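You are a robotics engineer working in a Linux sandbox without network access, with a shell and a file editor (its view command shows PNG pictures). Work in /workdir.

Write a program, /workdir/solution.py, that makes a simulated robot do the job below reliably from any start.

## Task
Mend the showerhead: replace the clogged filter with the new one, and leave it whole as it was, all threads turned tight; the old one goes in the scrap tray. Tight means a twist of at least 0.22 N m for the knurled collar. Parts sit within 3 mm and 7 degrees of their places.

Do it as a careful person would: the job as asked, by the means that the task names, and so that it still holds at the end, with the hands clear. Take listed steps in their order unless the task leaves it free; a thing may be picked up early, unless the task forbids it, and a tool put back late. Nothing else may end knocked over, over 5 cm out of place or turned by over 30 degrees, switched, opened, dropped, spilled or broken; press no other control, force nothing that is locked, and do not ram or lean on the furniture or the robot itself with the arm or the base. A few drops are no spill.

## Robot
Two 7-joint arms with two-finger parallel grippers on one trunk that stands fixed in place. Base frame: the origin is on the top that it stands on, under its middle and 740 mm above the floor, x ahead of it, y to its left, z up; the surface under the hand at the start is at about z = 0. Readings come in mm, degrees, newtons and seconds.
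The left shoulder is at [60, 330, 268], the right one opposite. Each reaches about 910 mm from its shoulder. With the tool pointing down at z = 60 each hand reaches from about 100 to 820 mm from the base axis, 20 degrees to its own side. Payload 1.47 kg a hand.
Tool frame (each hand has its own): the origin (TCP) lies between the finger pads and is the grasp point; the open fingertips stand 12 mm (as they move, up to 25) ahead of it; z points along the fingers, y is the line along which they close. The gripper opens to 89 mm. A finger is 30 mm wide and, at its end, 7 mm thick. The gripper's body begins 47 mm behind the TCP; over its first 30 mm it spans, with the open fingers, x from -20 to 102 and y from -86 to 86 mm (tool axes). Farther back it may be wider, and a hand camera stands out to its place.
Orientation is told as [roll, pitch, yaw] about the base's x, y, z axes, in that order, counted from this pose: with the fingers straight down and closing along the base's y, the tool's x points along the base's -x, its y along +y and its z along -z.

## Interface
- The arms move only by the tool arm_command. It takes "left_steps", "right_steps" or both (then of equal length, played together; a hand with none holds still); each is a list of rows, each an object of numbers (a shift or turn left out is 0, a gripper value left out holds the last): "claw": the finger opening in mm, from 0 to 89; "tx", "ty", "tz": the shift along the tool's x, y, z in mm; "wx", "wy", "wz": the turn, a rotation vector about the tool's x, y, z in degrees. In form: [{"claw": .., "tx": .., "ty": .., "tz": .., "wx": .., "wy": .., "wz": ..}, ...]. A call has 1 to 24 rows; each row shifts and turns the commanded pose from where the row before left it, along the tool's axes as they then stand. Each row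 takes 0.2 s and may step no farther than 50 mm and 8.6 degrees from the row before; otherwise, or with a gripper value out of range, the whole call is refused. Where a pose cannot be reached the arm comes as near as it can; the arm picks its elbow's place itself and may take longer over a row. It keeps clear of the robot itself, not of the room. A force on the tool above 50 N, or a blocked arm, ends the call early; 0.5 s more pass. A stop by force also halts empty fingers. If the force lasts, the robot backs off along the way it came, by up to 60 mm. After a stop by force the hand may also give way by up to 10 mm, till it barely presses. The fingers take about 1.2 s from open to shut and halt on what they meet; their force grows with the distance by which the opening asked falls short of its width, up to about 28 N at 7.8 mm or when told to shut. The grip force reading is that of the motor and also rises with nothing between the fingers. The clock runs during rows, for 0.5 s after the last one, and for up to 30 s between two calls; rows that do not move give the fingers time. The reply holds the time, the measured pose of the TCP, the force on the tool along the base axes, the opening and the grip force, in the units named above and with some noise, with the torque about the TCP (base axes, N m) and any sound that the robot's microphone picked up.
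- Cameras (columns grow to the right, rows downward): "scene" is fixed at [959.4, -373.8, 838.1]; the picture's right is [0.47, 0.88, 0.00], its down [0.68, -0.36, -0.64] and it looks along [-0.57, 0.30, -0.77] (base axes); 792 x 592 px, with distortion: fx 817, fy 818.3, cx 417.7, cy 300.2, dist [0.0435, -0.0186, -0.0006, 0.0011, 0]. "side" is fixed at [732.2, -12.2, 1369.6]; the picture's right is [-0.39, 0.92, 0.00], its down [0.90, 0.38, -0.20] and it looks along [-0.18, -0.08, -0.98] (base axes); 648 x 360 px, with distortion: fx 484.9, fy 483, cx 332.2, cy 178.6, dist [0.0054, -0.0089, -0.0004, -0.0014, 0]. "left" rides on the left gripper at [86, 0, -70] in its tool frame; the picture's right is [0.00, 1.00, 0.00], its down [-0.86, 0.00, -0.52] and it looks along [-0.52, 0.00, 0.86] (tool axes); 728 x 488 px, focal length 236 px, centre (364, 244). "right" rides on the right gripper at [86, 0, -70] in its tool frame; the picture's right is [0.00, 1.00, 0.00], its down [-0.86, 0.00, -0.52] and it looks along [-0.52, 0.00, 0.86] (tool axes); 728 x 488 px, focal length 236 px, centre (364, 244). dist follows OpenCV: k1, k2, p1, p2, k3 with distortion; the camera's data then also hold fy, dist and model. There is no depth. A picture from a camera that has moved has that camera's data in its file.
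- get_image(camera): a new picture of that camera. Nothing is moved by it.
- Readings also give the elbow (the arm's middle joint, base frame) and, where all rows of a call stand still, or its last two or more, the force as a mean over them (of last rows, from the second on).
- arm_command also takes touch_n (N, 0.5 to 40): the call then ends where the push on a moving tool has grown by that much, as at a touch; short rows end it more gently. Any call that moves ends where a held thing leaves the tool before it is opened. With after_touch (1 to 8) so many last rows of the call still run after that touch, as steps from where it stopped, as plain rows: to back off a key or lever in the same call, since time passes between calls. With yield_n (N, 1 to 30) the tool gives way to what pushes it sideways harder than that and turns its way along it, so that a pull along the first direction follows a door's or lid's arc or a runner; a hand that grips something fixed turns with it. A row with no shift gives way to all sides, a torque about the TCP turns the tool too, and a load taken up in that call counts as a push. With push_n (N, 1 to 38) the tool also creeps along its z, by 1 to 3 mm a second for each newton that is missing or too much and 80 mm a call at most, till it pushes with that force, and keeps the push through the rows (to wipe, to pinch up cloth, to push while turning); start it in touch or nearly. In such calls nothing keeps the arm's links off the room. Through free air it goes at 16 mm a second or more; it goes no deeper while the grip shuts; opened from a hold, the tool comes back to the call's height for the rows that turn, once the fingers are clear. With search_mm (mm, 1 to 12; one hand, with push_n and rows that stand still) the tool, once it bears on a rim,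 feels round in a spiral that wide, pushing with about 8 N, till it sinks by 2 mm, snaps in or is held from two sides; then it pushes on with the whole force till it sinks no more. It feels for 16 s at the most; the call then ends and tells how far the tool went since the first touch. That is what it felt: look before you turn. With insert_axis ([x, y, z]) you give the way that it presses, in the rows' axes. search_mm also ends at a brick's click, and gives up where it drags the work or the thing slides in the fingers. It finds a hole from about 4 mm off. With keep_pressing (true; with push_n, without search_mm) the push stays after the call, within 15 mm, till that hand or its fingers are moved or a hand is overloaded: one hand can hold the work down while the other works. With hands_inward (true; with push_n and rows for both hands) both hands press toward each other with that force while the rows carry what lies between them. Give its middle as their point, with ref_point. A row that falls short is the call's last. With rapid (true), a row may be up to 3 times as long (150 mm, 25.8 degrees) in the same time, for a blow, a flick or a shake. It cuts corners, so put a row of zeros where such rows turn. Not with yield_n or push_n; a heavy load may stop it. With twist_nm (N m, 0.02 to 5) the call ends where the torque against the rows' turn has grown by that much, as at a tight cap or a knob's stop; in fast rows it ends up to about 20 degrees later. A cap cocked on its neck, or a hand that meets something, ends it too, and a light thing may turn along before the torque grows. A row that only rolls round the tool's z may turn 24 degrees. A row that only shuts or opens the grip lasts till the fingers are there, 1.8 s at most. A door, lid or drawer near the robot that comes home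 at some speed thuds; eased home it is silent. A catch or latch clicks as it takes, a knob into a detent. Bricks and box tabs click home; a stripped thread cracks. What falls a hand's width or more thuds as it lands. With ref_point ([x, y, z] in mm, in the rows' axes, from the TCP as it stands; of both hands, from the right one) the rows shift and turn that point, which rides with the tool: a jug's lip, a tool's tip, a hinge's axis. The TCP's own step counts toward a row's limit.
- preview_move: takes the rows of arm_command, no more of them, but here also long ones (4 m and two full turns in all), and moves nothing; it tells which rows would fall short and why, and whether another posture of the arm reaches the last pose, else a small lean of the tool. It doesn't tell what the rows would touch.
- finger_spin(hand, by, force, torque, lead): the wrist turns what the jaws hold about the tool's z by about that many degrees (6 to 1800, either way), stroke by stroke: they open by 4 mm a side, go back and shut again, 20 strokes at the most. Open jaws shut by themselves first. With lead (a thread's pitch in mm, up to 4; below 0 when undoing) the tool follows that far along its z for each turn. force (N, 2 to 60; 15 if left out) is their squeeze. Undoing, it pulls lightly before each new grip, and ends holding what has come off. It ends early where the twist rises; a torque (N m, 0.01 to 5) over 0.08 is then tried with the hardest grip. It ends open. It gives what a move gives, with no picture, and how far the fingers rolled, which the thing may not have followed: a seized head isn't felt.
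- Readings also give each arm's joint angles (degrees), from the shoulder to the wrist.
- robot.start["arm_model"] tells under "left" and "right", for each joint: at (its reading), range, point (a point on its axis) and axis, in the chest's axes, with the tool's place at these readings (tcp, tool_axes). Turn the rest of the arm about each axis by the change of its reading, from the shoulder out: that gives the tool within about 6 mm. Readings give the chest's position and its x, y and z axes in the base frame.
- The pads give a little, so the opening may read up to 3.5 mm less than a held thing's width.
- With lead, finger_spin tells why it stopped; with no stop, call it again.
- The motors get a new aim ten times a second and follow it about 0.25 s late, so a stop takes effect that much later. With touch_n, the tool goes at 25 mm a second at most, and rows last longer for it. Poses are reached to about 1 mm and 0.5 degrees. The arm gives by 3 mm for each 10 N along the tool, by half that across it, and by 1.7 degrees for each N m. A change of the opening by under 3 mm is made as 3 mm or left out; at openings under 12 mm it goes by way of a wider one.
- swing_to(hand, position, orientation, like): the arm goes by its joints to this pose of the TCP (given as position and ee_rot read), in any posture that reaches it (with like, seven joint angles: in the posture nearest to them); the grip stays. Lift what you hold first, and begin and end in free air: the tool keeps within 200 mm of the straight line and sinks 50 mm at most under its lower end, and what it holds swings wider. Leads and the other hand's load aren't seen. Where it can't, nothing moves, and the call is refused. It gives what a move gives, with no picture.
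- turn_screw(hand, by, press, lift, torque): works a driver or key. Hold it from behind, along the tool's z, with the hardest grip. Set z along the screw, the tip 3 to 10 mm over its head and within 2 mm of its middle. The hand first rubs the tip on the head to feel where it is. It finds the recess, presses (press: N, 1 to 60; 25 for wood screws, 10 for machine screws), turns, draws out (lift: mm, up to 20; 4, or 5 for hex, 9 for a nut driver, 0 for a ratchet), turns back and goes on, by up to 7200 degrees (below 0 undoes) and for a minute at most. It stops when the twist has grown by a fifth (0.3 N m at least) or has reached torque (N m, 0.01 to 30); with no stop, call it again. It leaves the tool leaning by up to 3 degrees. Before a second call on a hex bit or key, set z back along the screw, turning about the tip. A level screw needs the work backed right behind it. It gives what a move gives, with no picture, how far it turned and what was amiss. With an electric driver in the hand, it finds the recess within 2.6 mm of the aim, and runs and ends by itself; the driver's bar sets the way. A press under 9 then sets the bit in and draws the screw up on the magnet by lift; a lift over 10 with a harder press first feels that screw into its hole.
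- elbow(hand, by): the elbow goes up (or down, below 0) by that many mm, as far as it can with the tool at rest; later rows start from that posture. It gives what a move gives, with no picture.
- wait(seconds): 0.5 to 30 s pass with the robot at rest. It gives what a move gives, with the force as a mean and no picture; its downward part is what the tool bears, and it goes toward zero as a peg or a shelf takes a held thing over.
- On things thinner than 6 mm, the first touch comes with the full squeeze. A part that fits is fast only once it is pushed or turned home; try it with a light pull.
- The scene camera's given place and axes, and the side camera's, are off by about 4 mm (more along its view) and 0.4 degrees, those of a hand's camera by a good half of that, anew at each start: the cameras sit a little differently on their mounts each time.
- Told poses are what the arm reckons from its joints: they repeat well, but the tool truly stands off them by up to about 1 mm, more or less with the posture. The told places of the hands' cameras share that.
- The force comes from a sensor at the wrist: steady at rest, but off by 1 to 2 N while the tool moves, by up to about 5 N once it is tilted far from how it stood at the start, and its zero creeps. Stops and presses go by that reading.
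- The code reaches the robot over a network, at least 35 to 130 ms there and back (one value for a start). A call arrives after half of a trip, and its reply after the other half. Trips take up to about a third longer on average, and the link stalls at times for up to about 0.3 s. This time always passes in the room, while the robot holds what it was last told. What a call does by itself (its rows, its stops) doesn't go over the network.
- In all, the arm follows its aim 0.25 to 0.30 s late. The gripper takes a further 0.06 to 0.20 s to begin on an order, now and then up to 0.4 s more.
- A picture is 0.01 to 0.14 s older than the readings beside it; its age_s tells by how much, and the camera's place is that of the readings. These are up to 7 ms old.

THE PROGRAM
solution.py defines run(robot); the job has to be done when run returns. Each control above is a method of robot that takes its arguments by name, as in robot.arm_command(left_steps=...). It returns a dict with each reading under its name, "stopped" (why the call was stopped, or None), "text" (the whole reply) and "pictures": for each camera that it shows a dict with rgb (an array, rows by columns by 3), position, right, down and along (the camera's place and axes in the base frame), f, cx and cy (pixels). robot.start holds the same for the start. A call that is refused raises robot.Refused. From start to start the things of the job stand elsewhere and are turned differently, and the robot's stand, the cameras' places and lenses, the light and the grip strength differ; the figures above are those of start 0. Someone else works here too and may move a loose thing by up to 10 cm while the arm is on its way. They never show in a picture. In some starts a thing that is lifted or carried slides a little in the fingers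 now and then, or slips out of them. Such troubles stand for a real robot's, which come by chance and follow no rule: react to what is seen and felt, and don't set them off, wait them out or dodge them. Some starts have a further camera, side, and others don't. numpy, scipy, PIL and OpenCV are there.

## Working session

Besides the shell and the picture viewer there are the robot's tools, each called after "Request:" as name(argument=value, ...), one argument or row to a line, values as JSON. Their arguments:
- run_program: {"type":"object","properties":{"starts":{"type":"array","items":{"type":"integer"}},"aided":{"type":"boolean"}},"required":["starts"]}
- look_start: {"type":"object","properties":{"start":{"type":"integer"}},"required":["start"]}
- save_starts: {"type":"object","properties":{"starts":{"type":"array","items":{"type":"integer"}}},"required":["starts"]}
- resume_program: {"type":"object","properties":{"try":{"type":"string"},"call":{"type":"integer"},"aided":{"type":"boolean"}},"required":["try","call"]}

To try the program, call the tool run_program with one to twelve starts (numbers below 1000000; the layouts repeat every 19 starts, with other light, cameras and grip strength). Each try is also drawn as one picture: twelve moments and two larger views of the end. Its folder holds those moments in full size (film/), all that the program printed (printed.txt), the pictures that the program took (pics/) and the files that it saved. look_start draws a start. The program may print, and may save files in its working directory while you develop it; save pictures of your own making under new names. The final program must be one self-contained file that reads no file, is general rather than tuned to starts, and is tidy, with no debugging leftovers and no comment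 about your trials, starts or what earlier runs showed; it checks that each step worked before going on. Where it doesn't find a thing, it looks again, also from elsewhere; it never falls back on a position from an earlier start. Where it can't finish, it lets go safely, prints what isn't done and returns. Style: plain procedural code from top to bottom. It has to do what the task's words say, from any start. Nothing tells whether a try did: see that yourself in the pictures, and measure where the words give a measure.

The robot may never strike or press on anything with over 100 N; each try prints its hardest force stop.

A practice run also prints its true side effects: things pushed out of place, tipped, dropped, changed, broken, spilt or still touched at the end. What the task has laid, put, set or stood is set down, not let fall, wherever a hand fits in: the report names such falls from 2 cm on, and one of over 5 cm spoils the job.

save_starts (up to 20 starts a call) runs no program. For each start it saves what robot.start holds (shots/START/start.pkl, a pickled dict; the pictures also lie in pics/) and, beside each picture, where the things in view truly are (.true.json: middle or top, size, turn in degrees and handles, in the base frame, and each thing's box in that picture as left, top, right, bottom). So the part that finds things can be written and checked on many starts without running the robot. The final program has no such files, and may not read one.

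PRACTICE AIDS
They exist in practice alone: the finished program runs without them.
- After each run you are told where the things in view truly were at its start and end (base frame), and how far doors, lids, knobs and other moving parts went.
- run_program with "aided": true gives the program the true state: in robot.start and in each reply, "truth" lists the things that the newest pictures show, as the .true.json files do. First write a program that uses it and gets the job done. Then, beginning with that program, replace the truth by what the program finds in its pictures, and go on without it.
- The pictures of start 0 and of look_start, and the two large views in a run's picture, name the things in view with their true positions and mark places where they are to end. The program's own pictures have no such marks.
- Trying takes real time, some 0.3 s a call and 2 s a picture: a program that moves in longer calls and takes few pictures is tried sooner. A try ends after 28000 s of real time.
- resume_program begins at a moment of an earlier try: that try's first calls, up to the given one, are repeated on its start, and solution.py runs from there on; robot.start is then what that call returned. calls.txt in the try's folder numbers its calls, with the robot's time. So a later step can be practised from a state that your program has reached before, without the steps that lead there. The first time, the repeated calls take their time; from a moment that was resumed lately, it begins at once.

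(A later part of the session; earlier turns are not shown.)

```bash
cd /workdir; cat tmp/src/40_move.py tmp/src/50_find.py
```

```text
# ---------------------------------------------------------------- moving the arms

def tool_pose(hand):
    """The measured pose, with its yaw counted on from the one last asked for."""
    pose = np.array([*job.reading[hand + "_position"], *job.reading[hand + "_ee_rot"]], float)
    if hand in job.aim:
        pose[5] = job.aim[hand][5] + wrapped(pose[5] - job.aim[hand][5])
    return pose


def part_pose(name):
    """A part's middle and axis in the base frame, also while it is held."""
    part = job.parts[name]
    if part.where != "hand":
        return part.centre, part.axis
    pose = tool_pose(part.hand)
    return pose[:3] + tool_axes(pose) @ part.centre, tool_axes(pose) @ part.axis


def held_by(hand):
    return next((name for name, part in job.parts.items() if part.where == "hand" and part.hand == hand), None)


def leave(name, where):
    """Notes that a part is no longer in the hand."""
    part = job.parts[name]
    part.centre, part.axis = part_pose(name)
    part.where = where


def call(control, **arguments):
    try:
        reply = getattr(job.robot, control)(**arguments)
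    except job.robot.Refused as refusal:
        raise Trouble(f"the robot refused a call: {refusal}")
    if control != "preview_move":
        job.reading.update((key, value) for key, value in reply.items() if key.startswith(("left_", "right_")))
    return reply


def rows_along(poses):
    """Rows from pose to pose. Shifts count in tenths of a millimetre, so each row makes up for the one before it."""
    rows, place = [], poses[0][:3]
    for a, b in zip(poses, poses[1:]):
        axes = tool_axes(a)
        shift = np.round((b[:3] - place) @ axes, 1)
        place = place + axes @ shift
        step = [*shift, *Rotation.from_matrix(axes.T @ tool_axes(b)).as_rotvec(degrees=True)]
        rows.append(dict(zip(("tx", "ty", "tz", "wx", "wy", "wz"), map(float, step))))
    return rows


def check_hold(hand):
    """Raises Trouble if the part that the hand held has left it."""
    name = held_by(hand)
    if name and job.reading[hand + "_width"] < job.parts[name].width - 6:
        call("wait", seconds=2)
        if job.reading[hand + "_width"] < 4:
            leave(name, "lost")
            raise Trouble(f"the {name} slipped out of the fingers")
        job.parts[name].width = job.reading[hand + "_width"]


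def move(hand, *corners, claw=None, step=40, **options):
    """Sets the jaws, then goes in straight lines through the corners. True if a touch or twist, as asked, ended it."""
    corners = np.array([job.aim[hand], *corners], float)
    corners[:, 5] = np.unwrap(corners[:, 5], period=360)
    poses = np.vstack([corners[0], between(corners, step, 8.2)])
    for first in range(0, len(poses) - 1, 23):
        path = poses[first:first + 24]
        rows = ([{"claw": float(claw)}] if claw and not first else []) + rows_along(path)
        reply = call("arm_command", **{hand + "_steps": rows}, **options)
        stopped, short = reply["stopped"] or "", any("out of reach" in key for key in reply)
        job.aim[hand] = path[-1]
        if "row's line" in stopped:
            line = np.vstack([path[0], between(path, 0.2, 0.2)])
            job.aim[hand] = line[np.argmin(np.linalg.norm(line - tool_pose(hand), axis=1))]
        elif stopped or short:
            job.aim[hand] = tool_pose(hand)
        check_hold(hand)
        if "was asked" in stopped or "amount asked" in stopped:
            return True
        if stopped or short:
            raise Trouble(f"the {hand} arm was held up: {stopped or 'out of reach'}")
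    return False


def set_jaws(hand, opening):
    call("arm_command", **{hand + "_steps": [{"claw": float(opening)}]})
    return job.reading[hand + "_width"]


def raise_elbow(hand):
    """Puts the elbow up, where the routes take it to be, if it has strayed."""
    if np.linalg.norm(job.reading[hand + "_elbow"] - arm_model(hand, job.aim[hand][None])[0][0, 2, :3]) > 70:
        call("elbow", hand=hand, by=200)
        job.aim[hand] = tool_pose(hand)
        check_hold(hand)


def follow(hand, route):
    """Takes a route through free air, with a short halt at each corner. False if the arm tells that it cannot."""
    dense = np.vstack([route[0], between(route, 10, 4)])
    some = dense[np.unique(np.linspace(0, len(dense) - 1, 25).round().astype(int))]
    if "every row is in reach" not in call("preview_move", **{hand + "_steps": rows_along(some)})["text"]:
        return False
    corners = [route[0]] + [b for a, b in zip(route, route[1:]) if abs(b - a).max() > 0.01]
    step = 25 if held_by(hand) else 40
    move(hand, *between(np.repeat(corners, 2, axis=0), step - 0.1, 8)[len(corners) > 1:], step=step)
    job.aim[hand] = job.aim[hand] + 0.4 * (tool_pose(hand) - job.aim[hand])
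    return True


def lookouts(hand, target):
    """Poses high over the table with the hand's camera toward a point, and what speaks against each."""
    places = spread(SHOULDER[hand] * [1, 1, 0], 650, 50)
    places = places[map_at(job.inside, places) > 40]
    poses = np.vstack([poses_at(places + z * UP, 0, bearing(target - places)) for z in (340, 420)])
    costs = pose_costs(hand, poses, 89) + np.linalg.norm(poses[:, :3] - job.aim[hand][:3], axis=1) / 150
    return poses[costs < BLOCKED], costs[costs < BLOCKED]


def make_way(hand, path):
    """Takes the idle hand away from a path of the other one."""
    raise_elbow(hand)
    poses, costs = lookouts(hand, job.head if job.head is not None else path[-1][:3])
    gaps = arm_gaps(OTHER[hand], path, poses)
    costs = costs + np.clip(200 - gaps, 0, None) / 20 + BLOCKED * (gaps < 30)
    for i in np.argsort(costs)[:8]:
        if costs[i] < BLOCKED:
            for route in plan_routes(hand, poses[i], job.reading[hand + "_width"], mind_other=True)[:2]:
                if follow(hand, route):
                    return
    raise Trouble(f"the {hand} arm cannot get out of the way")


def travel(hand, goal, then=None):
    """Takes the hand to a pose in free air by a clear route; the other arm makes way, also for the pose after it."""
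    raise_elbow(hand)
    name, load = held_by(hand), None
    if name:
        load = job.parts[name].centre + body_points(name, job.parts[name].axis)
    for route in plan_routes(hand, goal, job.reading[hand + "_width"], load)[:4]:
        path = np.vstack([between(route, 50, 25), goal if then is None else then])
        if arm_gaps(hand, path, job.aim[OTHER[hand]])[0] < 25:
            make_way(OTHER[hand], path)
        if follow(hand, route):
            return
    raise Trouble(f"the {hand} hand finds no way to {goal.round()}")


def look_toward(hand, target):
    """Takes the hand to a high place from which its camera sees a point well; it stays put if there is none."""
    poses, costs = lookouts(hand, target)
    costs += abs(np.linalg.norm((poses[:, :3] - target)[:, :2], axis=1) - 180) / 40
    costs += np.clip(60 - arm_gaps(OTHER[hand], job.aim[OTHER[hand]], poses), 0, None) / 10
    for i in np.argsort(costs)[:3]:
        try:
            return travel(hand, poses[i])
        except Trouble:
            continue


def rise(hand):
    """Takes the hand straight up until it and what it holds are clear of the parts."""
    pose = job.aim[hand]
    lowest = lowest_finger(pose, job.reading[hand + "_width"])
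    if held_by(hand):
        centre, axis = part_pose(held_by(hand))
        lowest = min(lowest, centre[2] - support(held_by(hand), axis))
    if lowest < clear_height(pose):
        move(hand, raised(pose, clear_height(pose) - lowest), step=15)


# ---------------------------------------------------------------- finding things

def look_around(subject=None):
    views = [look(camera, subject) for camera in job.cameras]
    map_table(views)
    return views


def somewhere(near, reach):
    """A point of the table, picked by chance."""
    places = spread(near * [1, 1, 0], reach, reach / 5)
    return places[np.argmax((map_at(job.inside, places) > 60) + job.dice.random(len(places)))]


def survey(start):
    """Finds the showerhead, the tray and the leaflet, from as many places as it takes."""
    first = [make_view(camera, picture) for camera, picture in start["pictures"].items()]
    map_table(first)
    job.head, job.leaflet = find_head(first), find_leaflet(first)
    map_obstacles()
    for attempt in range(6):
        for hand, shoulder in SHOULDER.items():
            look_toward(hand, somewhere(shoulder * [6, 0.5, 0], 350) if attempt else shoulder * [2, 0.3, 0])
        views = first + look_around()
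        job.head, job.tray, job.leaflet = find_head(views), find_tray(views), find_leaflet(views)
        map_obstacles()
        if job.head is not None and job.tray is not None:
            for name in ("collar", "face", "disc", "old filter"):
                job.parts[name].centre = seat_of(name)
            return
    raise GiveUp(f"the {'showerhead' if job.head is None else 'scrap tray'} was not found")


def seat_of(name):
    return job.head + (job.collar_height if name == "collar" else SHAPES[name].seat) * UP


def floor_at(point):
    """What a part at this point would lie on: (its name, its height)."""
    along, across = in_axes_of(job.tray, point)
    if abs(along) < 63 and abs(across) < 48:
        return "tray", TRAY_FLOOR
    return "table", PLATE_TOP * (np.linalg.norm((point - job.head)[:2]) < 58)


def tilted(tilts, count):
    return [np.cos(np.radians(t)) * UP + np.sin(np.radians(t)) * h for t in tilts for h in ring(1, 0, count)]


def resting_poses(name, point, reach, step, axes=None):
    """Guesses (centres, axis) for a part on the floor near a point: standing, upside down or lying."""
    axes = axes or [UP] + [-UP] * (name == "face") + tilted([90], 16)
    floor = point * [1, 1, 0] + floor_at(point)[1] * UP
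    return [(spread(floor + support(name, axis) * UP, reach, step), axis) for axis in axes]


def sight(name, hand, reach):
    """Measures a part in a close picture, as at rest or else as lying crooked. Raises Trouble if it does not show."""
    part, view = job.parts[name], close_look(hand, name)
    if part.where == "head":
        guesses = [(spread(seat_of(name), 3, 0.75), UP)]
        places = np.vstack([spread(seat_of(name) + z * UP, 9, 3) for z in np.arange(0, 135 - SHAPES[name].seat, 4)])
        crooked = [(places, axis) for axis in [UP] + tilted([15, 30], 8)]
    elif reach > 8:
        guesses = resting_poses(name, part.centre, reach, 2)
        crooked = resting_poses(name, part.centre, reach, 3, tilted([18, 40, 70, 110] + [160] * (name == "face"), 10))
    else:
        guesses, crooked = [(spread(part.centre, reach, 1), part.axis)], []
    score, centre, axis = best_fit(view, name, guesses, (3, 3, 0.4, 1, 1, 6))
    if crooked and score < (0.8 if part.where == "head" else 0.6):
        other = best_fit(view, name, crooked + guesses, (4, 4, 4, 8, 8, 8))
        if other[0] > score + 0.1:
            score, centre, axis = other
    if score < 0.28:
        part.where, part.misses = "lost", part.misses + [part.centre]
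        raise Trouble(f"the {name} is not where it was expected")
    part.centre, part.axis = centre, axis if name == "face" or "filter" in name or axis[2] > 0 else -axis
    if part.where != "head":
        part.where = floor_at(centre)[0]


def likely_places(view, name, near, count):
    """The places of the table where this picture shows most of a part's colour, those near a point first."""
    shape = SHAPES[name]
    cue = cv2.GaussianBlur(top_view([view], shape.colour, 0.6 * shape.height, (250, 0), 950)[1], (0, 0), 10 / CELL)
    cue *= (job.inside > 0) & (stand_heights() < 60)
    if near is not None:
        cue /= 1 + (np.linalg.norm(job.cells - near[:2], axis=-1) / 350) ** 2
    peaks = (cue >= grown(cue, 28)) & (cue > 0.03)
    return [np.r_[place, 0] for place in job.cells[peaks][np.argsort(-cue[peaks])[:count]]]


def spot_part(name, views):
    """The place where the pictures together show a part best: (score, centre, axis)."""
    part, found = job.parts[name], [(0, None, None)]
    for view in views:
        for place in likely_places(view, name, part.centre, 5):
            guesses = resting_poses(name, place, 21, 3)
            scores = [part_scores(view, name, centres, axis, 6) for centres, axis in guesses]
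            best = np.argmax([s.max() for s in scores])
            centre, axis = guesses[best][0][scores[best].argmax()], guesses[best][1]
            if scores[best].max() > 0.2:
                misses = sum(np.linalg.norm(centre - miss) < 20 for miss in part.misses)
                each = [part_scores(other, name, spread(centre, 12, 2), axis).max() for other in views
                        if in_sight(other, spread(centre, 10, 10))[1].mean() > 0.7]
                found.append((sum(each) / (len(each) + 0.5) * 0.7 ** misses, centre, axis))
    return max(found, key=lambda item: item[0])


def search(name):
    """Looks for a part that is not where it was, from new places each time, until it shows."""
    part = job.parts[name]
    if part.centre is not None and np.linalg.norm((part.centre - job.head)[:2]) < 45:
        travel(job.hand, poses_at(job.head + 175 * UP, 0, job.yaws.mean())[0])
        part.where = "head"
        try:
            return sight(name, job.hand, 0)
        except Trouble:
            pass
    near = job.head if part.centre is None else part.centre
    for attempt in range(8):
        if attempt:
            for hand in SHOULDER:
                look_toward(hand, somewhere(near, 60 * attempt))
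        score, centre, axis = spot_part(name, look_around(name))
        if score > (0.3 if attempt < 3 else 0.22):
            part.where, part.centre, part.axis = floor_at(centre)[0], centre, axis
            return map_obstacles()
    raise GiveUp(f"the {name} was not found")


def check_grip(name, view):
    """Measures how a part sits in the fingers, where it may have slid or turned. False if it does not show there."""
    part = job.parts[name]
    centre, axis, across = view.tcp + view.tool @ part.centre, view.tool @ part.axis, view.tool[:, 1]
    ray = unit(centre - view.eye)
    sideways = np.cross(ray, across)
    fit = best_fit(view, name, [(spread(centre, 2, 0.5, [sideways, across]), axis)], (3, 3, 3, 0.1, 0.1, 0.1))
    places = centre + np.outer(np.arange(-16, 16.1, 0.8), sideways)
    places = np.vstack([places + depth * ray for depth in range(-15, 16, 3)])
    turned = Rotation.from_rotvec(np.outer(np.arange(-48, 49, 4), across), degrees=True).apply(axis)
    slid = best_fit(view, name, [(places, a) for a in turned], (3, 2, 3, 0.1, 5, 0.1), view.tool, centre)
    score, centre, axis = slid if slid[0] > fit[0] + 0.02 else fit
    if score > 0.35:
        part.centre, part.axis = (centre - view.tcp) @ view.tool, unit(axis @ view.tool * [1, 0, 1])
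    return score > 0.35


def calibrate():
    """Measures the showerhead's axis from several sides, and with it where the working hand's camera truly sits."""
    hand, terms, measured, views = job.hand, [], [], []
    set_jaws(hand, 76)
    for z, yaw in [(160, job.view_yaws[0])] + [(120, yaw) for yaw in np.linspace(*job.view_yaws, 4)]:
        pose = poses_at(job.head + z * UP, 0, yaw)[0]
        if not views:
            travel(hand, pose)
        elif move(hand, raised(pose, job.aim[hand][2] - z), pose, step=10, touch_n=8):
            raise Trouble("the fingers met something at the showerhead")
        views.append(close_look(hand, "face"))
        guesses = [(spread(seat_of("face"), 18, 1.5), UP)]
        score, centre, _ = best_fit(views[-1], "face", guesses, (4, 4, 4, 0.1, 0.1, 0.1))
        if score < 0.35:
            raise Trouble("the spray face does not show from close by")
        terms.append(np.c_[np.eye(3)[:, :2], -views[-1].tool])
        measured.append(centre - SHAPES["face"].seat * UP)
        job.head = centre * [1, 1, 0]
    x, y, *error = np.linalg.lstsq(np.vstack(terms[1:]), np.concatenate(measured[1:]), rcond=None)[0]
    job.head, job.mount[hand] = np.array([x, y, 0]), (job.mount[hand][0] + error, job.mount[hand][1])
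    for name, part in job.parts.items():
        if part.where == "head":
            part.centre = seat_of(name)
    rise(hand)
    map_table(views)
    map_obstacles()
```

```bash
cd /workdir; cat tmp/src/60_carry.py tmp/src/70_job.py
```

```text
# ---------------------------------------------------------------- picking up and putting down

def opening_for(name):
    return SHAPES[name].width + 19


def way_down_costs(hand, poses, name, where):
    """What speaks against going straight down to each pose with the jaws open for a part."""
    width = opening_for(name)
    above = raised(poses, np.maximum(clear_height(poses) - lowest_finger(poses, width), 75))
    costs = np.maximum(pose_costs(hand, poses, width, (name, where)), pose_costs(hand, above, width))
    whim = job.doubt * (1 + np.cos(np.radians(poses[:, 5] + 7 * poses[:, 4] + 97 * job.doubt)))
    return costs + abs(poses[:, 4]) / 6 + whim


def grasp_poses(name, pitches, yaws):
    """Poses in which the jaws take a part across its axis; a part that leans or lies decides the yaw."""
    part, shape = job.parts[name], SHAPES[name]
    if abs(part.axis[2]) < 0.97:
        yaws = yaws + wrapped(2 * (bearing(part.axis) - yaws)) / 2
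    poses = poses_at(part.centre, pitches, yaws)
    standing = abs(part.axis[2]) > 0.7
    corner = -15 * np.clip(poses[:, 4] / 45, -1, 1) * standing
    anchor = np.c_[corner, 0 * corner, 0 * corner + fingertip(shape.width) - (0 if standing else 9)]
    poses[:, :3] -= (tool_axes(poses) @ anchor[..., None])[..., 0]
    lowest, floor = lowest_finger(poses, shape.width), part.centre[2] - support(name, part.axis)
    poses[:, 2] += np.maximum(part.centre[2] + shape.grip if standing else lowest, floor + 1) - lowest
    return poses


def setting_poses(name, centre, axis, floors, pitch, yaws):
    """Poses in which a part, held at (centre, axis) in the tool's axes, just reaches points of a floor."""
    poses = poses_at(np.repeat(floors, len(yaws), axis=0), pitch, np.tile(yaws, len(floors)))
    axes = tool_axes(poses)
    poses[:, :3] += support(name, axes[0] @ axis) * UP - axes @ centre
    return poses


def upright_pitch(axis):
    """The pitch at which a part whose axis lies so in the tool's axes stands upright."""
    return np.degrees(np.arctan2(axis[0], -axis[2]))


def free_spots(name, next_hand):
    """Free places on the mat near the showerhead that a hand reaches well, and what speaks against each."""
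    taken = (height_map(3, (name,)) > 0) | (job.inside < 40) | (grown(job.mat.astype(np.uint8), 8) == 0)
    places = spread(job.head, 360, 24)
    room = CELL * map_at(cv2.distanceTransform(1 - taken.astype(np.uint8), cv2.DIST_L2, 5), places)
    away = np.linalg.norm(places - job.head, axis=1)
    reach = np.linalg.norm((places - SHOULDER[next_hand])[:, :2], axis=1)
    costs = away / 50 + np.clip(75 - room, 0, None) / 6 + np.clip(abs(reach - 460) - 180, 0, None) / 5
    costs[(room < 45) | (away < 115)] = BLOCKED
    for spoiled in job.spoiled:
        costs[np.linalg.norm((places - spoiled)[:, :2], axis=1) < 70] = BLOCKED
    best = np.argsort(costs)[:30]
    return places[best], costs[best]


def choose_setting(name, hand, centre, axis, goal, yaw):
    """Where and how best to put down a held part: at its goal or, to take it anew, on the table. (cost, where, pose)"""
    upright, yaws = upright_pitch(axis), yaw + np.arange(-180, 180, 20)
    options = []
    if goal == "head" and hand == job.hand and abs(upright) < 32:
        options.append((0, "head", upright, [seat_of(name) - SHAPES[name].height / 2 * UP], [0]))
    if goal == "tray":
        floors = job.tray * [1, 1, 0] + TRAY_FLOOR * UP + np.outer([0, -20, 20], heading(job.tray[2]))
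        options += [(min(abs(pitch - upright) / 3, 12), "tray", pitch, floors, [0, 3, 3])
                    for pitch in (upright, 0, -20, -40, 20, 40) if -50 < pitch < 68]
    for tilt, penalty in ((0, 0), (90, 40), (-90, 40), (180, 80)):
        if -50 < wrapped(upright + tilt) < 68:
            options.append((penalty + 40 * (goal != "table"), "table", wrapped(upright + tilt), None, None))
    best = (BLOCKED, None, None)
    for penalty, where, pitch, floors, floor_costs in sorted(options, key=lambda option: option[0]):
        if penalty >= best[0]:
            break
        if where == "table":
            floors, floor_costs = free_spots(name, OTHER[hand] if goal == "tray" else job.hand)
        poses = setting_poses(name, centre, axis, floors, pitch, yaws)
        poses[:, 2] += np.maximum(floors[0][2] + 0.5 - lowest_finger(poses, SHAPES[name].width), 0)
        costs = way_down_costs(hand, poses, name, where)
        costs += penalty + np.repeat(floor_costs, len(yaws)) + abs(poses[:, 5] - yaw) / 40
        if costs.min() < best[0]:
            best = costs.min(), where, poses[costs.argmin()]
    return best


def choose_grasp(name, goal, hands):
    """The grasp from which a part best gets on toward its goal: (cost, hand, pose)."""
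    part, options = job.parts[name], []
    for hand in hands:
        for pitch in (0, 15, -15, 30, -30, 45, -40, 58):
            poses = grasp_poses(name, pitch, part.yaw + np.arange(-180, 180, 15))
            costs = way_down_costs(hand, poses, name, part.where) + 2 * (hand != job.hand)
            costs += abs(wrapped(poses[:, 5] - part.yaw)) / 40
            sides = np.sign(np.round(heading(poses[:, 5]) @ part.axis / 0.4))
            for side in np.unique(sides):
                i = np.argmin(costs + BLOCKED * (sides != side))
                options.append((costs[i], hand, poses[i]))
    best = (BLOCKED, None, None)
    for cost, hand, pose in sorted(options, key=lambda option: option[0]):
        if cost >= best[0]:
            break
        axes = tool_axes(pose)
        cost += choose_setting(name, hand, (part.centre - pose[:3]) @ axes, part.axis @ axes, goal, pose[5])[0]
        if cost < best[0]:
            best = cost, hand, pose
    return best


def pick(name, goal):
    """Takes a part: looks at it from above, goes down around it, looks again, shuts the jaws and lifts it."""
    part, opening = job.parts[name], opening_for(name)
    _, hand, pose = choose_grasp(name, goal, [job.hand] if part.where == "head" else SHOULDER)
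    if hand is None:
        map_table([look(camera) for camera in job.cameras])
        map_obstacles()
        raise Trouble(f"there is no room to take the {name}")
    set_jaws(hand, opening)
    travel(hand, raised(pose, max(clear_height(pose) - lowest_finger(pose, opening), 40)), pose)
    centre, axis = part.centre, part.axis
    sight(name, hand, 24)
    if np.linalg.norm(part.centre - centre) > 15 or angle_between(part.axis, axis) > 25:
        raise Trouble(f"the {name} lies otherwise than was thought")
    pose = grasp_poses(name, pose[4], pose[5:])[0]
    move(hand, raised(pose, job.aim[hand][2] - pose[2]))
    if move(hand, pose, step=5, touch_n=5):
        if job.aim[hand][2] > pose[2] + 3:
            raise Trouble(f"the fingers met something on the way to the {name}")
        move(hand, raised(job.aim[hand], 1))
    if part.where != "head":
        sight(name, hand, 6)
    pose = tool_pose(hand)
    centre, axis = (part.centre - pose[:3]) @ tool_axes(pose), part.axis @ tool_axes(pose)
    if np.linalg.norm((grasp_poses(name, pose[4], pose[5:])[0] - pose)[:2]) > 3.5:
        raise Trouble(f"the {name} has moved")
    width = set_jaws(hand, 0)
    if not -4 < width - SHAPES[name].width < 7:
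        set_jaws(hand, opening)
        raise Trouble(f"the jaws did not shut on the {name}")
    part.where, part.hand, part.width, part.yaw = "hand", hand, width, pose[5]
    part.centre, part.axis = centre * [1, 0, 1], unit(axis * [1, 0, 1])
    rise(hand)


def let_go(name, where):
    """Opens the jaws, looks whether the part has stayed, and takes the hand up."""
    part = job.parts[name]
    leave(name, where)
    part.yaw = job.aim[part.hand][5]
    set_jaws(part.hand, opening_for(name))
    sight(name, part.hand, 24)
    rise(part.hand)


def hover(name, pose, offsets=((0, 0),)):
    """Takes a held part to a clear height over a pose, at the first of some offsets (ahead, up) that has room."""
    part = job.parts[name]
    bottom = pose[2] + (tool_axes(pose) @ part.centre)[2] - support(name, tool_axes(pose) @ part.axis)
    above = raised(pose, clear_height(pose) - min(bottom, lowest_finger(pose, part.width)))
    poses = np.array([above + np.r_[ahead * heading(pose[5]) + up * UP, 0, 0, 0] for ahead, up in offsets])
    travel(part.hand, poses[np.argmin(pose_costs(part.hand, poses, part.width) + 3 * np.arange(len(poses)))], pose)


def set_down(name, where, pose):
    """Lowers a held part onto the table or into the tray until it touches, if the place is as it was thought to be."""
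    part = job.parts[name]
    hand, centre, axis = part.hand, part.centre, part.axis
    floor = (pose[:3] + tool_axes(pose) @ centre) * [1, 1, 0] + (where == "tray") * TRAY_FLOOR * UP
    hover(name, pose)
    view = close_look(hand, name)
    check_grip(name, view)
    if where == "tray":
        tray = find_tray([view] + [look(camera) for camera in job.cameras if camera not in SHOULDER], job.tray, 144)
        if tray is not None and np.linalg.norm((tray - job.tray)[:2]) > 12:
            job.tray = tray
            raise Trouble("the scrap tray has been moved")
    else:
        pixels, seen = in_sight(view, spread(floor, 32, 4))
        if ((sample(colour_map(view, "mat"), pixels) < 0.15) & seen).mean() > 0.15:
            job.spoiled.append(floor)
            raise Trouble("something lies on the place")
    if np.linalg.norm(part.centre - centre) > 4 or angle_between(part.axis, axis) > 5:
        raise Trouble(f"the {name} has slid in the fingers")
    move(hand, raised(pose, 25), step=20)
    move(hand, raised(pose, -10), step=2.5, touch_n=4)
    if job.aim[hand][2] > pose[2] + 12:
        job.spoiled.append(floor)
        raise Trouble(f"the {name} met something on the way down")
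    let_go(name, where)


def insert(name, pose):
    """Lowers a held part into the showerhead, centred on the part below it, until it is felt to be on its seat."""
    part, hand, shape = job.parts[name], job.hand, SHAPES[name]
    below, seat = (None, *STACK)[STACK.index(name)], seat_of(name)[2]
    for shift in np.outer([0, 0, 2, -2], heading(pose[5])):
        hover(name, pose, ((45, 0), (25, 30), (0, 70)))
        if not check_grip(name, close_look(hand, name)):
            break
        if abs(upright_pitch(part.axis) - pose[4]) > 8:
            raise Trouble(f"the {name} has turned in the fingers")
        if below:
            sight(below, hand, 0)
            if not has_arrived(below, "head"):
                raise Trouble(f"the {below} does not sit in its place")
        mouth = job.parts[below].centre if below else job.head
        floors = [place * [1, 1, 0] + shift + (z - shape.height / 2) * UP
                  for place, z in ((mouth, shape.entry + 5), (job.head, seat - 4))]
        above, home = setting_poses(name, part.centre, part.axis, floors, upright_pitch(part.axis), pose[5:])
        move(hand, raised(above, max(job.aim[hand][2] - above[2], 0)), above, step=10)
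        move(hand, raised(above, -12), home, step=2, touch_n=5)
        if part_pose(name)[0][2] < seat + 2.5:
            return let_go(name, "head")
        rise(hand)
    bring(name, "table")
    raise Trouble(f"the {name} did not go in")


def has_arrived(name, goal):
    part = job.parts[name]
    if part.where == goal == "head":
        return np.linalg.norm(part.centre - seat_of(name)) < 3.5 and angle_between(part.axis, UP) < 7
    return part.where == goal


def bring(name, goal):
    """Gets a part to the "table", the "tray" or the "head", by way of the table if it must be taken anew."""
    part = job.parts[name]
    for _ in range(5):
        if part.where == "lost":
            search(name)
        if has_arrived(name, goal):
            return
        if name == "collar" and (job.collar_height < THREAD_START or has_arrived(name, "head")):
            unscrew()
        elif part.where != "hand":
            pick(name, goal)
        _, where, pose = choose_setting(name, part.hand, part.centre, part.axis, goal, part.yaw)
        if where is None:
            raise Trouble(f"there is no room to put down the {name}")
        if where == "head":
            insert(name, pose)
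        else:
            set_down(name, where, pose)
    raise Trouble(f"the {name} does not get to the {goal}")


# ---------------------------------------------------------------- the collar's thread

def turning_pose(yaw, lower=0.0):
    shape = SHAPES["collar"]
    return poses_at(job.head + (job.collar_height + shape.grip + fingertip(shape.width) - lower) * UP, 0, yaw)[0]


def choose_hand():
    """Picks the hand that works at the showerhead, and the yaws between which it has room to turn the collar."""
    yaws, options = np.arange(0, 360, 10), []
    for hand in SHOULDER:
        job.hand = hand
        poses = np.array([turning_pose(yaw) for yaw in yaws])
        above = np.maximum(*(pose_costs(hand, raised(poses, z), 76, ("head",)) for z in (27, 65)))
        costs = np.maximum(pose_costs(hand, poses, STROKE_OPENING, ("head",)), above)
        errands = sum(min(choose_grasp(name, goal, hands)[0], 80)
                      for name, goal, hands in (("old filter", "tray", [hand]), ("new filter", "head", SHOULDER)))
        for stroke, penalty in ((120, 0), (90, 4), (60, 10), (40, 20)):
            for i, yaw in enumerate(yaws):
                window = np.roll(costs, -i)[:stroke // 10 + 1]
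                options.append((2 * window.max() + window.mean() + penalty + errands / 8, hand, yaw, stroke, above))
    cost, job.hand, yaw, stroke, above = min(options, key=lambda option: option[0])
    if cost >= BLOCKED:
        look_toward(job.hand, job.head)
        look_around()
        map_obstacles()
        raise Trouble("neither hand has room to turn the collar")
    job.yaws = np.array([yaw, yaw + stroke], float)
    job.view_yaws = [end + way * 10 * np.cumprod(above[(int(end) // 10 + way * np.arange(1, 7)) % 36] < 3).sum()
                     for end, way in zip(job.yaws, (-1, 1))]
    for part in job.parts.values():
        part.yaw = job.yaws.mean()


def reach_collar(yaw):
    pose = turning_pose(yaw)
    set_jaws(job.hand, STROKE_OPENING)
    travel(job.hand, raised(pose, 55), pose)
    if move(job.hand, pose, step=5, touch_n=6):
        raise Trouble("the fingers met something on the way to the collar")


def grip_collar(yaw):
    """Opens the jaws around the collar, turns them to a yaw and shuts them. Gives the twist read while they are open."""
    move(job.hand, turning_pose(yaw), claw=STROKE_OPENING)
    rest = job.reading[job.hand + "_torque"][2]
    if abs(set_jaws(job.hand, 0) - SHAPES["collar"].width) > 4:
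        raise Trouble("the jaws did not shut on the collar")
    return rest


def unscrew():
    """Undoes the collar stroke by stroke until a light pull lifts it, and keeps it in the hand."""
    (low, high), hand, collar = job.yaws, job.hand, job.parts["collar"]
    rise_per_stroke = THREAD_PITCH * (high - low) / 360
    reach_collar(low)
    for _ in range(int(2600 / (high - low))):
        grip_collar(low)
        job.collar_height = min(job.collar_height + rise_per_stroke, THREAD_START)
        move(hand, turning_pose(high))
        if job.collar_height > THREAD_START - 1 and not move(hand, turning_pose(high, -10), step=2, touch_n=5):
            shape = SHAPES["collar"]
            collar.where, collar.hand, collar.width, collar.yaw = "hand", hand, shape.width, high
            collar.centre, collar.axis = (fingertip(shape.width) + shape.grip) * UP, -UP
            job.collar_height = THREAD_START
            return check_hold(hand)
    raise Trouble("the collar does not come off")


def screw_on():
    """Turns the collar down until the twist rises, then tightens it in small steps, reading the twist after each."""
    (low, high), hand = job.yaws, job.hand
    reach_collar(high)
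    for _ in range(int(1900 / (high - low))):
        grip_collar(high)
        end = turning_pose(low, 1 + THREAD_PITCH * (high - low) / 360)
        stopped = move(hand, turning_pose(high, 1), end, twist_nm=0.28)
        descent = THREAD_PITCH * wrapped(high - job.aim[hand][5]) / 360
        job.collar_height = max(job.collar_height - descent, SHAPES["collar"].seat)
        job.parts["collar"].centre = seat_of("collar")
        if stopped:
            break
    rest, twists = grip_collar(high), [0, 0]
    for yaw in np.arange(high - 3, low, -3):
        move(hand, turning_pose(yaw))
        twists.append(abs(job.reading[hand + "_torque"][2] - rest))
        if min(twists[-2:]) > TIGHT:
            break
    set_jaws(hand, STROKE_OPENING)
    rise(hand)
    return sorted(twists)[-2]


def collar_is_down():
    """Whether the collar has made all the turns of its thread, or else is seen where it sat at first."""
    seat = SHAPES["collar"].seat
    places = job.head + np.outer(np.arange(seat - 3, THREAD_START + 3, 0.5), UP)
    score, centre, _ = best_fit(close_look(job.hand, "collar"), "collar", [(places, UP)], (0.5, 0.5, 3, 1, 1, 1))
    return job.collar_height < seat + 1 or score > 0.35 and centre[2] < seat + 2


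def put_together():
    """Puts the parts in from the bottom up, and tightens the collar. Those above a part that is amiss go aside first."""
    for i, name in enumerate(STACK):
        if not has_arrived(name, "head"):
            for upper in STACK[:i:-1]:
                if job.parts[upper].where in ("hand", "head"):
                    bring(upper, "table")
            bring(name, "head")
    twist = screw_on()
    if twist < 0.3 or not collar_is_down():
        unscrew()
        raise Trouble("the collar did not get tight on its seat")
    print(f"The collar is tightened with {twist:.2f} N m.")


# ---------------------------------------------------------------- the job

def begin(robot, start):
    vars(job).clear()
    job.robot, job.reading, job.dice, job.doubt = robot, dict(start), np.random.default_rng(0), 0
    job.head = job.tray = job.leaflet = None
    job.collar_height = SHAPES["collar"].seat
    job.parts = {name: SimpleNamespace(where="head", centre=None, axis=UP, yaw=0, misses=[]) for name in SHAPES}
    job.parts["new filter"].where = "lost"
    job.cells, job.mat, job.spoiled = cell_centres(), np.zeros((CELLS, CELLS), bool), []
    job.cameras, job.aim, job.mount = list(start["pictures"]), {}, {}
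    for hand in SHOULDER:
        pose, picture = tool_pose(hand), start["pictures"][hand]
        axes = np.array([picture["right"], picture["down"], picture["along"]])
        job.mount[hand] = (picture["position"] - pose[:3]) @ tool_axes(pose), axes @ tool_axes(pose)
        job.aim[hand] = pose


def get_clear():
    """Opens empty jaws that are shut on something, and takes both hands up from the parts."""
    for hand in SHOULDER:
        if not held_by(hand) and job.reading[hand + "_finger_force"] > 8 and job.reading[hand + "_width"] > 4:
            set_jaws(hand, min(job.reading[hand + "_width"] + 12, 89))
        if job.head is not None:
            rise(hand)


def persist(tries, step, *arguments):
    """Does a step, and after any trouble gets clear and does it again, each time less bound to its first choices."""
    for attempt in range(tries):
        job.doubt = attempt / 2
        try:
            if attempt:
                get_clear()
            return step(*arguments)
        except Trouble as trouble:
            print(f"Trouble: {trouble}.")
            reason = trouble
    raise GiveUp(reason)


def withdraw():
    """Sets down what a hand still holds, and takes both hands high up."""
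    for hand in SHOULDER:
        try:
            if held_by(hand):
                persist(3, bring, held_by(hand), "table")
        except GiveUp:
            if held_by(hand):
                leave(held_by(hand), "lost")
                move(hand, raised(job.aim[hand], -job.aim[hand][2]), step=5, touch_n=4)
    persist(3, get_clear)
    for hand in SHOULDER:
        if job.aim[hand][2] < 280:
            look_toward(hand, job.head)


def run(robot):
    begin(robot, robot.start)
    steps = [("finding the showerhead and the tray", 1, survey, robot.start),
             ("finding the new filter", 3, search, "new filter"),
             ("choosing a hand", 4, choose_hand),
             ("measuring the showerhead", 3, calibrate),
             ("taking the collar off", 15, bring, "collar", "table"),
             ("taking the spray face off", 15, bring, "face", "table"),
             ("taking the diffuser disc off", 15, bring, "disc", "table"),
             ("putting the clogged filter in the scrap tray", 15, bring, "old filter", "tray"),
             ("putting the showerhead together with the new filter", 40, put_together)]
    try:
        while steps:
            persist(*steps[0][1:])
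            steps.pop(0)
    except GiveUp as reason:
        print(f"Stopped, as {reason}. Not done: {'; '.join(step[0] for step in steps)}.")
    try:
        withdraw()
    except (Trouble, GiveUp) as reason:
        print(f"The hands are not clear: {reason}.")
    if not steps:
        print("The new filter is in, the showerhead is whole and tight, and the clogged filter is in the scrap tray.")
```

```bash
cd /workdir; cat tmp/src/debug_tail* tmp/debug_tail* 2>/dev/null; cat tmp/build.sh tmp/ed.py tmp/dev.py tmp/rep.py tmp/log.sh tmp/t_plan.py; ls tmp runs | head -150
```

```text
# ================================================================ development logging only
import time as _time
_NAMES = {"collar": "knurled collar", "face": "spray face", "disc": "diffuser disc", "old filter": "clogged filter", "new filter": "new filter"}
_D = SimpleNamespace(truth=[], pics=0, calls=0, score=0, t=0)
def _true(name):
    for t in _D.truth:
        if t["name"] == _NAMES[name]: return t
def _tt(name):
    t = _true(name)
    return "" if t is None else f"TRUE {t['centre']} tilt {t['tilt']} yaw {t['yaw']}"
def _f(v, n=1): return np.round(np.asarray(v, float), n).tolist()
class _Robot:
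    def __init__(self, robot): self._r = robot; self.start = robot.start; self.Refused = robot.Refused
    def __getattr__(self, name):
        def call(**k):
            r = getattr(self._r, name)(**k); _D.calls += 1; _D.t = r.get("t", _D.t)
            if name == "get_image": _D.pics += 1; _D.truth = r.get("truth", [])
            if name == "preview_move" and "every row" not in r["text"]: print("      preview:", r["text"][:300].replace("\n", " "))
            ex = {k: v for k, v in r.items() if not k.startswith(("left_", "right_", "chest", "text", "truth", "pictures", "stopped", "t")) and "allow" not in k}
            if ex and name not in ("preview_move", "elbow") and "as much as was asked" not in str(ex): print("      extra:", name, str(ex)[:300])
            return r
        return call
def _wrap(fn, before=None, after=None):
    old = globals()[fn]
    def new(*a, **k):
        if before: before(*a, **k)
        r = old(*a, **k)
        if after: after(r, *a, **k)
        return r
    new.__name__ = fn; globals()[fn] = new
def _tag(): return f"[c{_D.calls} p{_D.pics} t{_D.t:.0f}]"
def _bf(r, *a, **k): _D.scores = getattr(_D, "scores", []) + [round(float(r[0]), 2)]
_wrap("best_fit", after=_bf)
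def _sc():
    s, _D.scores = getattr(_D, "scores", []), []
    return s
def _s0(*a, **k): _sc()
def _sight(r, name, hand, reach):
    p = job.parts[name]; print("   sight", _tag(), name, hand, _sc(), p.where, _f(p.centre), _f(p.axis, 2), _tt(name))
_wrap("sight", _s0, _sight)
def _cg0(name, view): _sc(); _D.prev = job.parts[name].centre.copy(), job.parts[name].axis.copy()
def _cg(r, name, view):
    p = job.parts[name]; print("   grip ", _tag(), name, _sc(), "in hand", _f(p.centre), round(upright_pitch(p.axis), 1), "change", _f(p.centre - _D.prev[0]), "->", _f(part_pose(name)[0]), _tt(name))
_wrap("check_grip", _cg0, _cg)
_wrap("persist", lambda n, step, *a: print("==", _tag(), step.__name__, [x for x in a if isinstance(x, str)], "cpu", round(_time.process_time())))
_wrap("travel", after=lambda r, hand, goal, then=None: print("   travel", _tag(), hand, _f(goal, 0), "off", _f(tool_pose(hand) - job.aim[hand]), "j", _f(job.reading[hand + "_joint angles"], 0), "elb", round(np.linalg.norm(job.reading[hand + "_elbow"] - arm_model(hand, job.aim[hand][None])[0][0, 2, :3]))))
_wrap("make_way", after=lambda r, hand, path: print("   make_way", hand, _f(job.aim[hand], 0)))
_wrap("choose_hand", after=lambda r: print("   hand", job.hand, job.yaws, _f(job.view_yaws)))
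_wrap("survey", after=lambda r, s: print("   head", _f(job.head), "tray", _f(job.tray), "leaflet", None if job.leaflet is None else _f(job.leaflet), job.cameras))
_wrap("calibrate", _s0, lambda r: print("   head", _f(job.head), "error", _f(job.mount[job.hand][0], 2), _sc(), _tt("face")))
_wrap("spot_part", after=lambda r, name, v: print("   spot", _tag(), name, round(float(r[0]), 2), r[1] is not None and (_f(r[1]), _f(r[2], 2))))
def _mv(r, hand, *c, **k):
    if k.get("touch_n") or (k.get("twist_nm") and r):
        n = held_by(hand)
        print("      move", _tag(), r, _f(tool_pose(hand)), "goal", _f(c[-1]), "F", job.reading[hand + "_wrist_force"], "T", job.reading[hand + "_torque"], "w", job.reading[hand + "_width"], _f(part_pose(n)[0]) if n else "")
_wrap("move", after=_mv)
import pickle as _pickle, copy as _copy
_D.cases = []
def _case(r, hand, subject):
    state = {k: _copy.deepcopy(getattr(job, k, None)) for k in ("parts", "head", "tray", "leaflet", "mount", "aim", "collar_height", "hand")}
    state["reading"] = {k: v for k, v in job.reading.items() if k.startswith(("left_", "right_"))}
    _D.cases.append(dict(pic=_D.pics, hand=hand, subject=subject, state=state, truth=_D.truth))
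_wrap("close_look", after=_case)
_wrap("collar_is_down", _s0, lambda r: print("   down", r, _sc(), job.collar_height, _D.last[1].round(1), _tt("collar"), _tt("face")))
_wrap("best_fit", after=lambda r, *a, **k: setattr(_D, "last", r))
_wrap("grip_collar", after=lambda r, yaw: print("      stroke", _tag(), _f(tool_pose(job.hand)), "aim", _f(job.aim[job.hand][:3]), "F", job.reading[job.hand + "_wrist_force"], "w", job.reading[job.hand + "_width"]) if getattr(_D, "strokes", 0) else 0)
_run = run
def run(robot):
    try:
        _run(_Robot(robot))
    finally:
        _pickle.dump(_D.cases, open("cases.pkl", "wb"))
    print(("." * 99 + "\n") * 0 + "END", _tag(), "cpu", round(_time.process_time()))
#!/bin/bash
cd /workdir
cat tmp/src/[0-9]*.py > solution.py
for f in "$@"; do cat tmp/$f.py >> solution.py; done
python3 -m py_compile solution.py && python3 -m pyflakes solution.py 2>/dev/null | head; wc -l solution.py
H,P,S,M,F,C,J=['/workdir/tmp/src/'+n+'.py' for n in ('10_head','20_plan','30_see','40_move','50_find','60_carry','70_job')]
DBG='/workdir/tmp/debug_tail.py'
def sub(f,a,b):
    s=open(f).read(); assert s.count(a)>=1,(f,a); assert s.count(a)==1,('many',f,a); open(f,'w').write(s.replace(a,b))
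def func(f,name,text):
    s=open(f).read(); i=s.index('def '+name+'('); j=s.find('\n\n\n',i); j=len(s.rstrip('\n')) if j<0 else j
    open(f,'w').write(s[:i]+text.strip('\n')+s[j:])
import sys,os,glob,json,pickle,time,re
sys.path.insert(0,'/workdir/tmp')
exec(''.join(open(f).read() for f in sorted(glob.glob('/workdir/tmp/src/[0-9]*.py'))))
import geo
def truth_of(s):
    T={}
    for f in glob.glob(f'shots/{s}/pics/*.true.json'):
        for x in json.load(open(f))['things']: T[x['name']]=x
    return T
def draw(im,view,name,centre,axis,col=(0,0,255),sc=1):
    p,_,_=outline(name,centre,axis,view.eye,1.5)
    uv,ok=in_sight(view,centre+p)
    for (u,v),o in zip((uv+.5)*sc-.5,ok):
        if o and 0<=v<im.shape[0]-1 and 0<=u<im.shape[1]-1: im[int(round(v)),int(round(u))]=col
def crop(view,name,centre,axis,txt='',half=60,sc=3):
    im=cv2.resize(np.clip(view.rgb[:,:,::-1]*1.2,0,255).astype(np.uint8),None,fx=sc,fy=sc,interpolation=cv2.INTER_CUBIC)
    draw(im,view,name,centre,axis,sc=sc)
    u,v=(project(view,centre)[0]*sc).astype(int); h=half*sc
    im=cv2.copyMakeBorder(im,h,h,h,h,0); u=min(max(u,0),im.shape[1]-2*h); v=min(max(v,0),im.shape[0]-2*h)
    im=im[v:v+2*h,u:u+2*h].copy(); cv2.putText(im,txt,(3,12),0,.42,(0,255,255),1); return im
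def sheet(ims,cols,out):
    while len(ims)%cols: ims.append(np.zeros_like(ims[0]))
    cv2.imwrite(out,np.vstack([np.hstack(ims[i:i+cols]) for i in range(0,len(ims),cols)]))
exec(open('/workdir/tmp/dev.py').read())
import copy
NAMES = {"collar": "knurled collar", "face": "spray face", "disc": "diffuser disc", "old filter": "clogged filter", "new filter": "new filter"}
def cases(run):
    cs = pickle.load(open(f'runs/{run}/cases.pkl','rb'))
    pics = sorted(f for f in glob.glob(f'runs/{run}/pics/*.png') if not os.path.basename(f).startswith('000'))
    pics.sort(key=lambda f:int(os.path.basename(f).split('_')[0]))
    for c in cs: c['file'] = pics[c['pic']-1]; c['run']=run
    return cs
_d0 = geo.load(0)
def restore(c):
    begin(None,_d0)
    vars(job).update(copy.deepcopy(c['state']))
    p = geo.pic(c['file'][:-4])
    return make_view(c['hand'], p, c['subject'])
def true_of(c, name=None):
    for t in c['truth']:
        if t['name']==NAMES[name or c['subject']]: return t
#!/bin/bash
# short view of runs: troubles, extras, steps
for d in "$@"; do echo "#### $d"; grep -E "Trouble|extra|preview|Stopped|Traceback|Error|END|hand |head \[.*(tray|error)|tight|not clear|spot" /workdir/runs/$d/printed.txt | grep -v "in hand" | cut -c1-190; done
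exec(open('tmp/dev.py').read())
for s in map(int,sys.argv[1:]):
    d=geo.load(s); T=truth_of(s); begin(None,d); t0=time.time()
    views=[make_view(c,p) for c,p in d['pictures'].items()]
    map_table(views); job.head=find_head(views); job.tray=find_tray(views); job.leaflet=find_leaflet(views); map_obstacles()
    for name in ("collar", "face", "disc", "old filter"): job.parts[name].centre = seat_of(name)
    views=[make_view(c,p,'new filter') for c,p in d['pictures'].items()]
    t1=time.time(); sc,c,a=spot_part('new filter',views); t2=time.time()
    print(s,'filter',round(sc,2),None if c is None else (c-T['new filter']['centre']).round(),None if a is None else a.round(1),round(t2-t1,1),end=' | ')
    p=job.parts['new filter']; p.where='table'; p.centre=np.array(T['new filter']['centre']); map_obstacles()
    look_toward=look_around=lambda *a:None
    try: choose_hand()
    except Trouble as e: print(e); continue
    print(job.hand,job.yaws,np.array(job.view_yaws),round(time.time()-t2,1))
    for n,g,hs in (('face','table',[job.hand]),('old filter','tray',[job.hand]),('new filter','head',SHOULDER)):
        t0=time.time(); c,h,pose=choose_grasp(n,g,hs)
        if h is None: print('    ',n,'none'); continue
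        A=tool_axes(pose); p=job.parts[n]; c2,w,p2=choose_setting(n,h,(p.centre-pose[:3])@A,p.axis@A,g,pose[5])
        print('    ',n,round(c,1),h,pose.round().astype(int),'->',w,p2.round().astype(int),round(c2,1),round(time.time()-t0,1))
runs:
002_start2
003_start2
004_start2
005_start2
006_start2
007_start0
008_start0
009_start0
010_start0
011_start0
012_start0
013_start0
014_start0
015_start0
016_start0
017_start0
017_start2
018_start2
019_start2
020_start2
021_start0
021_start2
022_start1
022_start3
022_start4
022_start5
022_start6
022_start7

tmp:
a.png
b.png
build.sh
debug_tail.py
dev.py
e1.py
e2.py
e3.py
e4.py
e5.py
e6.py
e7.py
ed.py
exp_mount.py
exp_round.py
g1.py
g2.py
g3.py
g4.py
geo.py
lib.py
log.sh
m.py
m0.png
m1.png
m2.png
m3.png
mont.py
o1.txt
o2.txt
rep.py
src
t_col.py
t_dims.py
t_dims2.py
t_fit.py
t_grip.py
t_inhand.py
t_kin.py
t_mask.py
t_plan.py
t_sight.py
t_slide.py
t_start.py
t_tcp.py
```

```bash
cd /workdir; tmp/log.sh runs/022_start4 | cut -c1-220 | head -120
```

```text
#### runs/022_start4grep: /workdir/runs/runs/022_start4/printed.txt: No such file or directory
```

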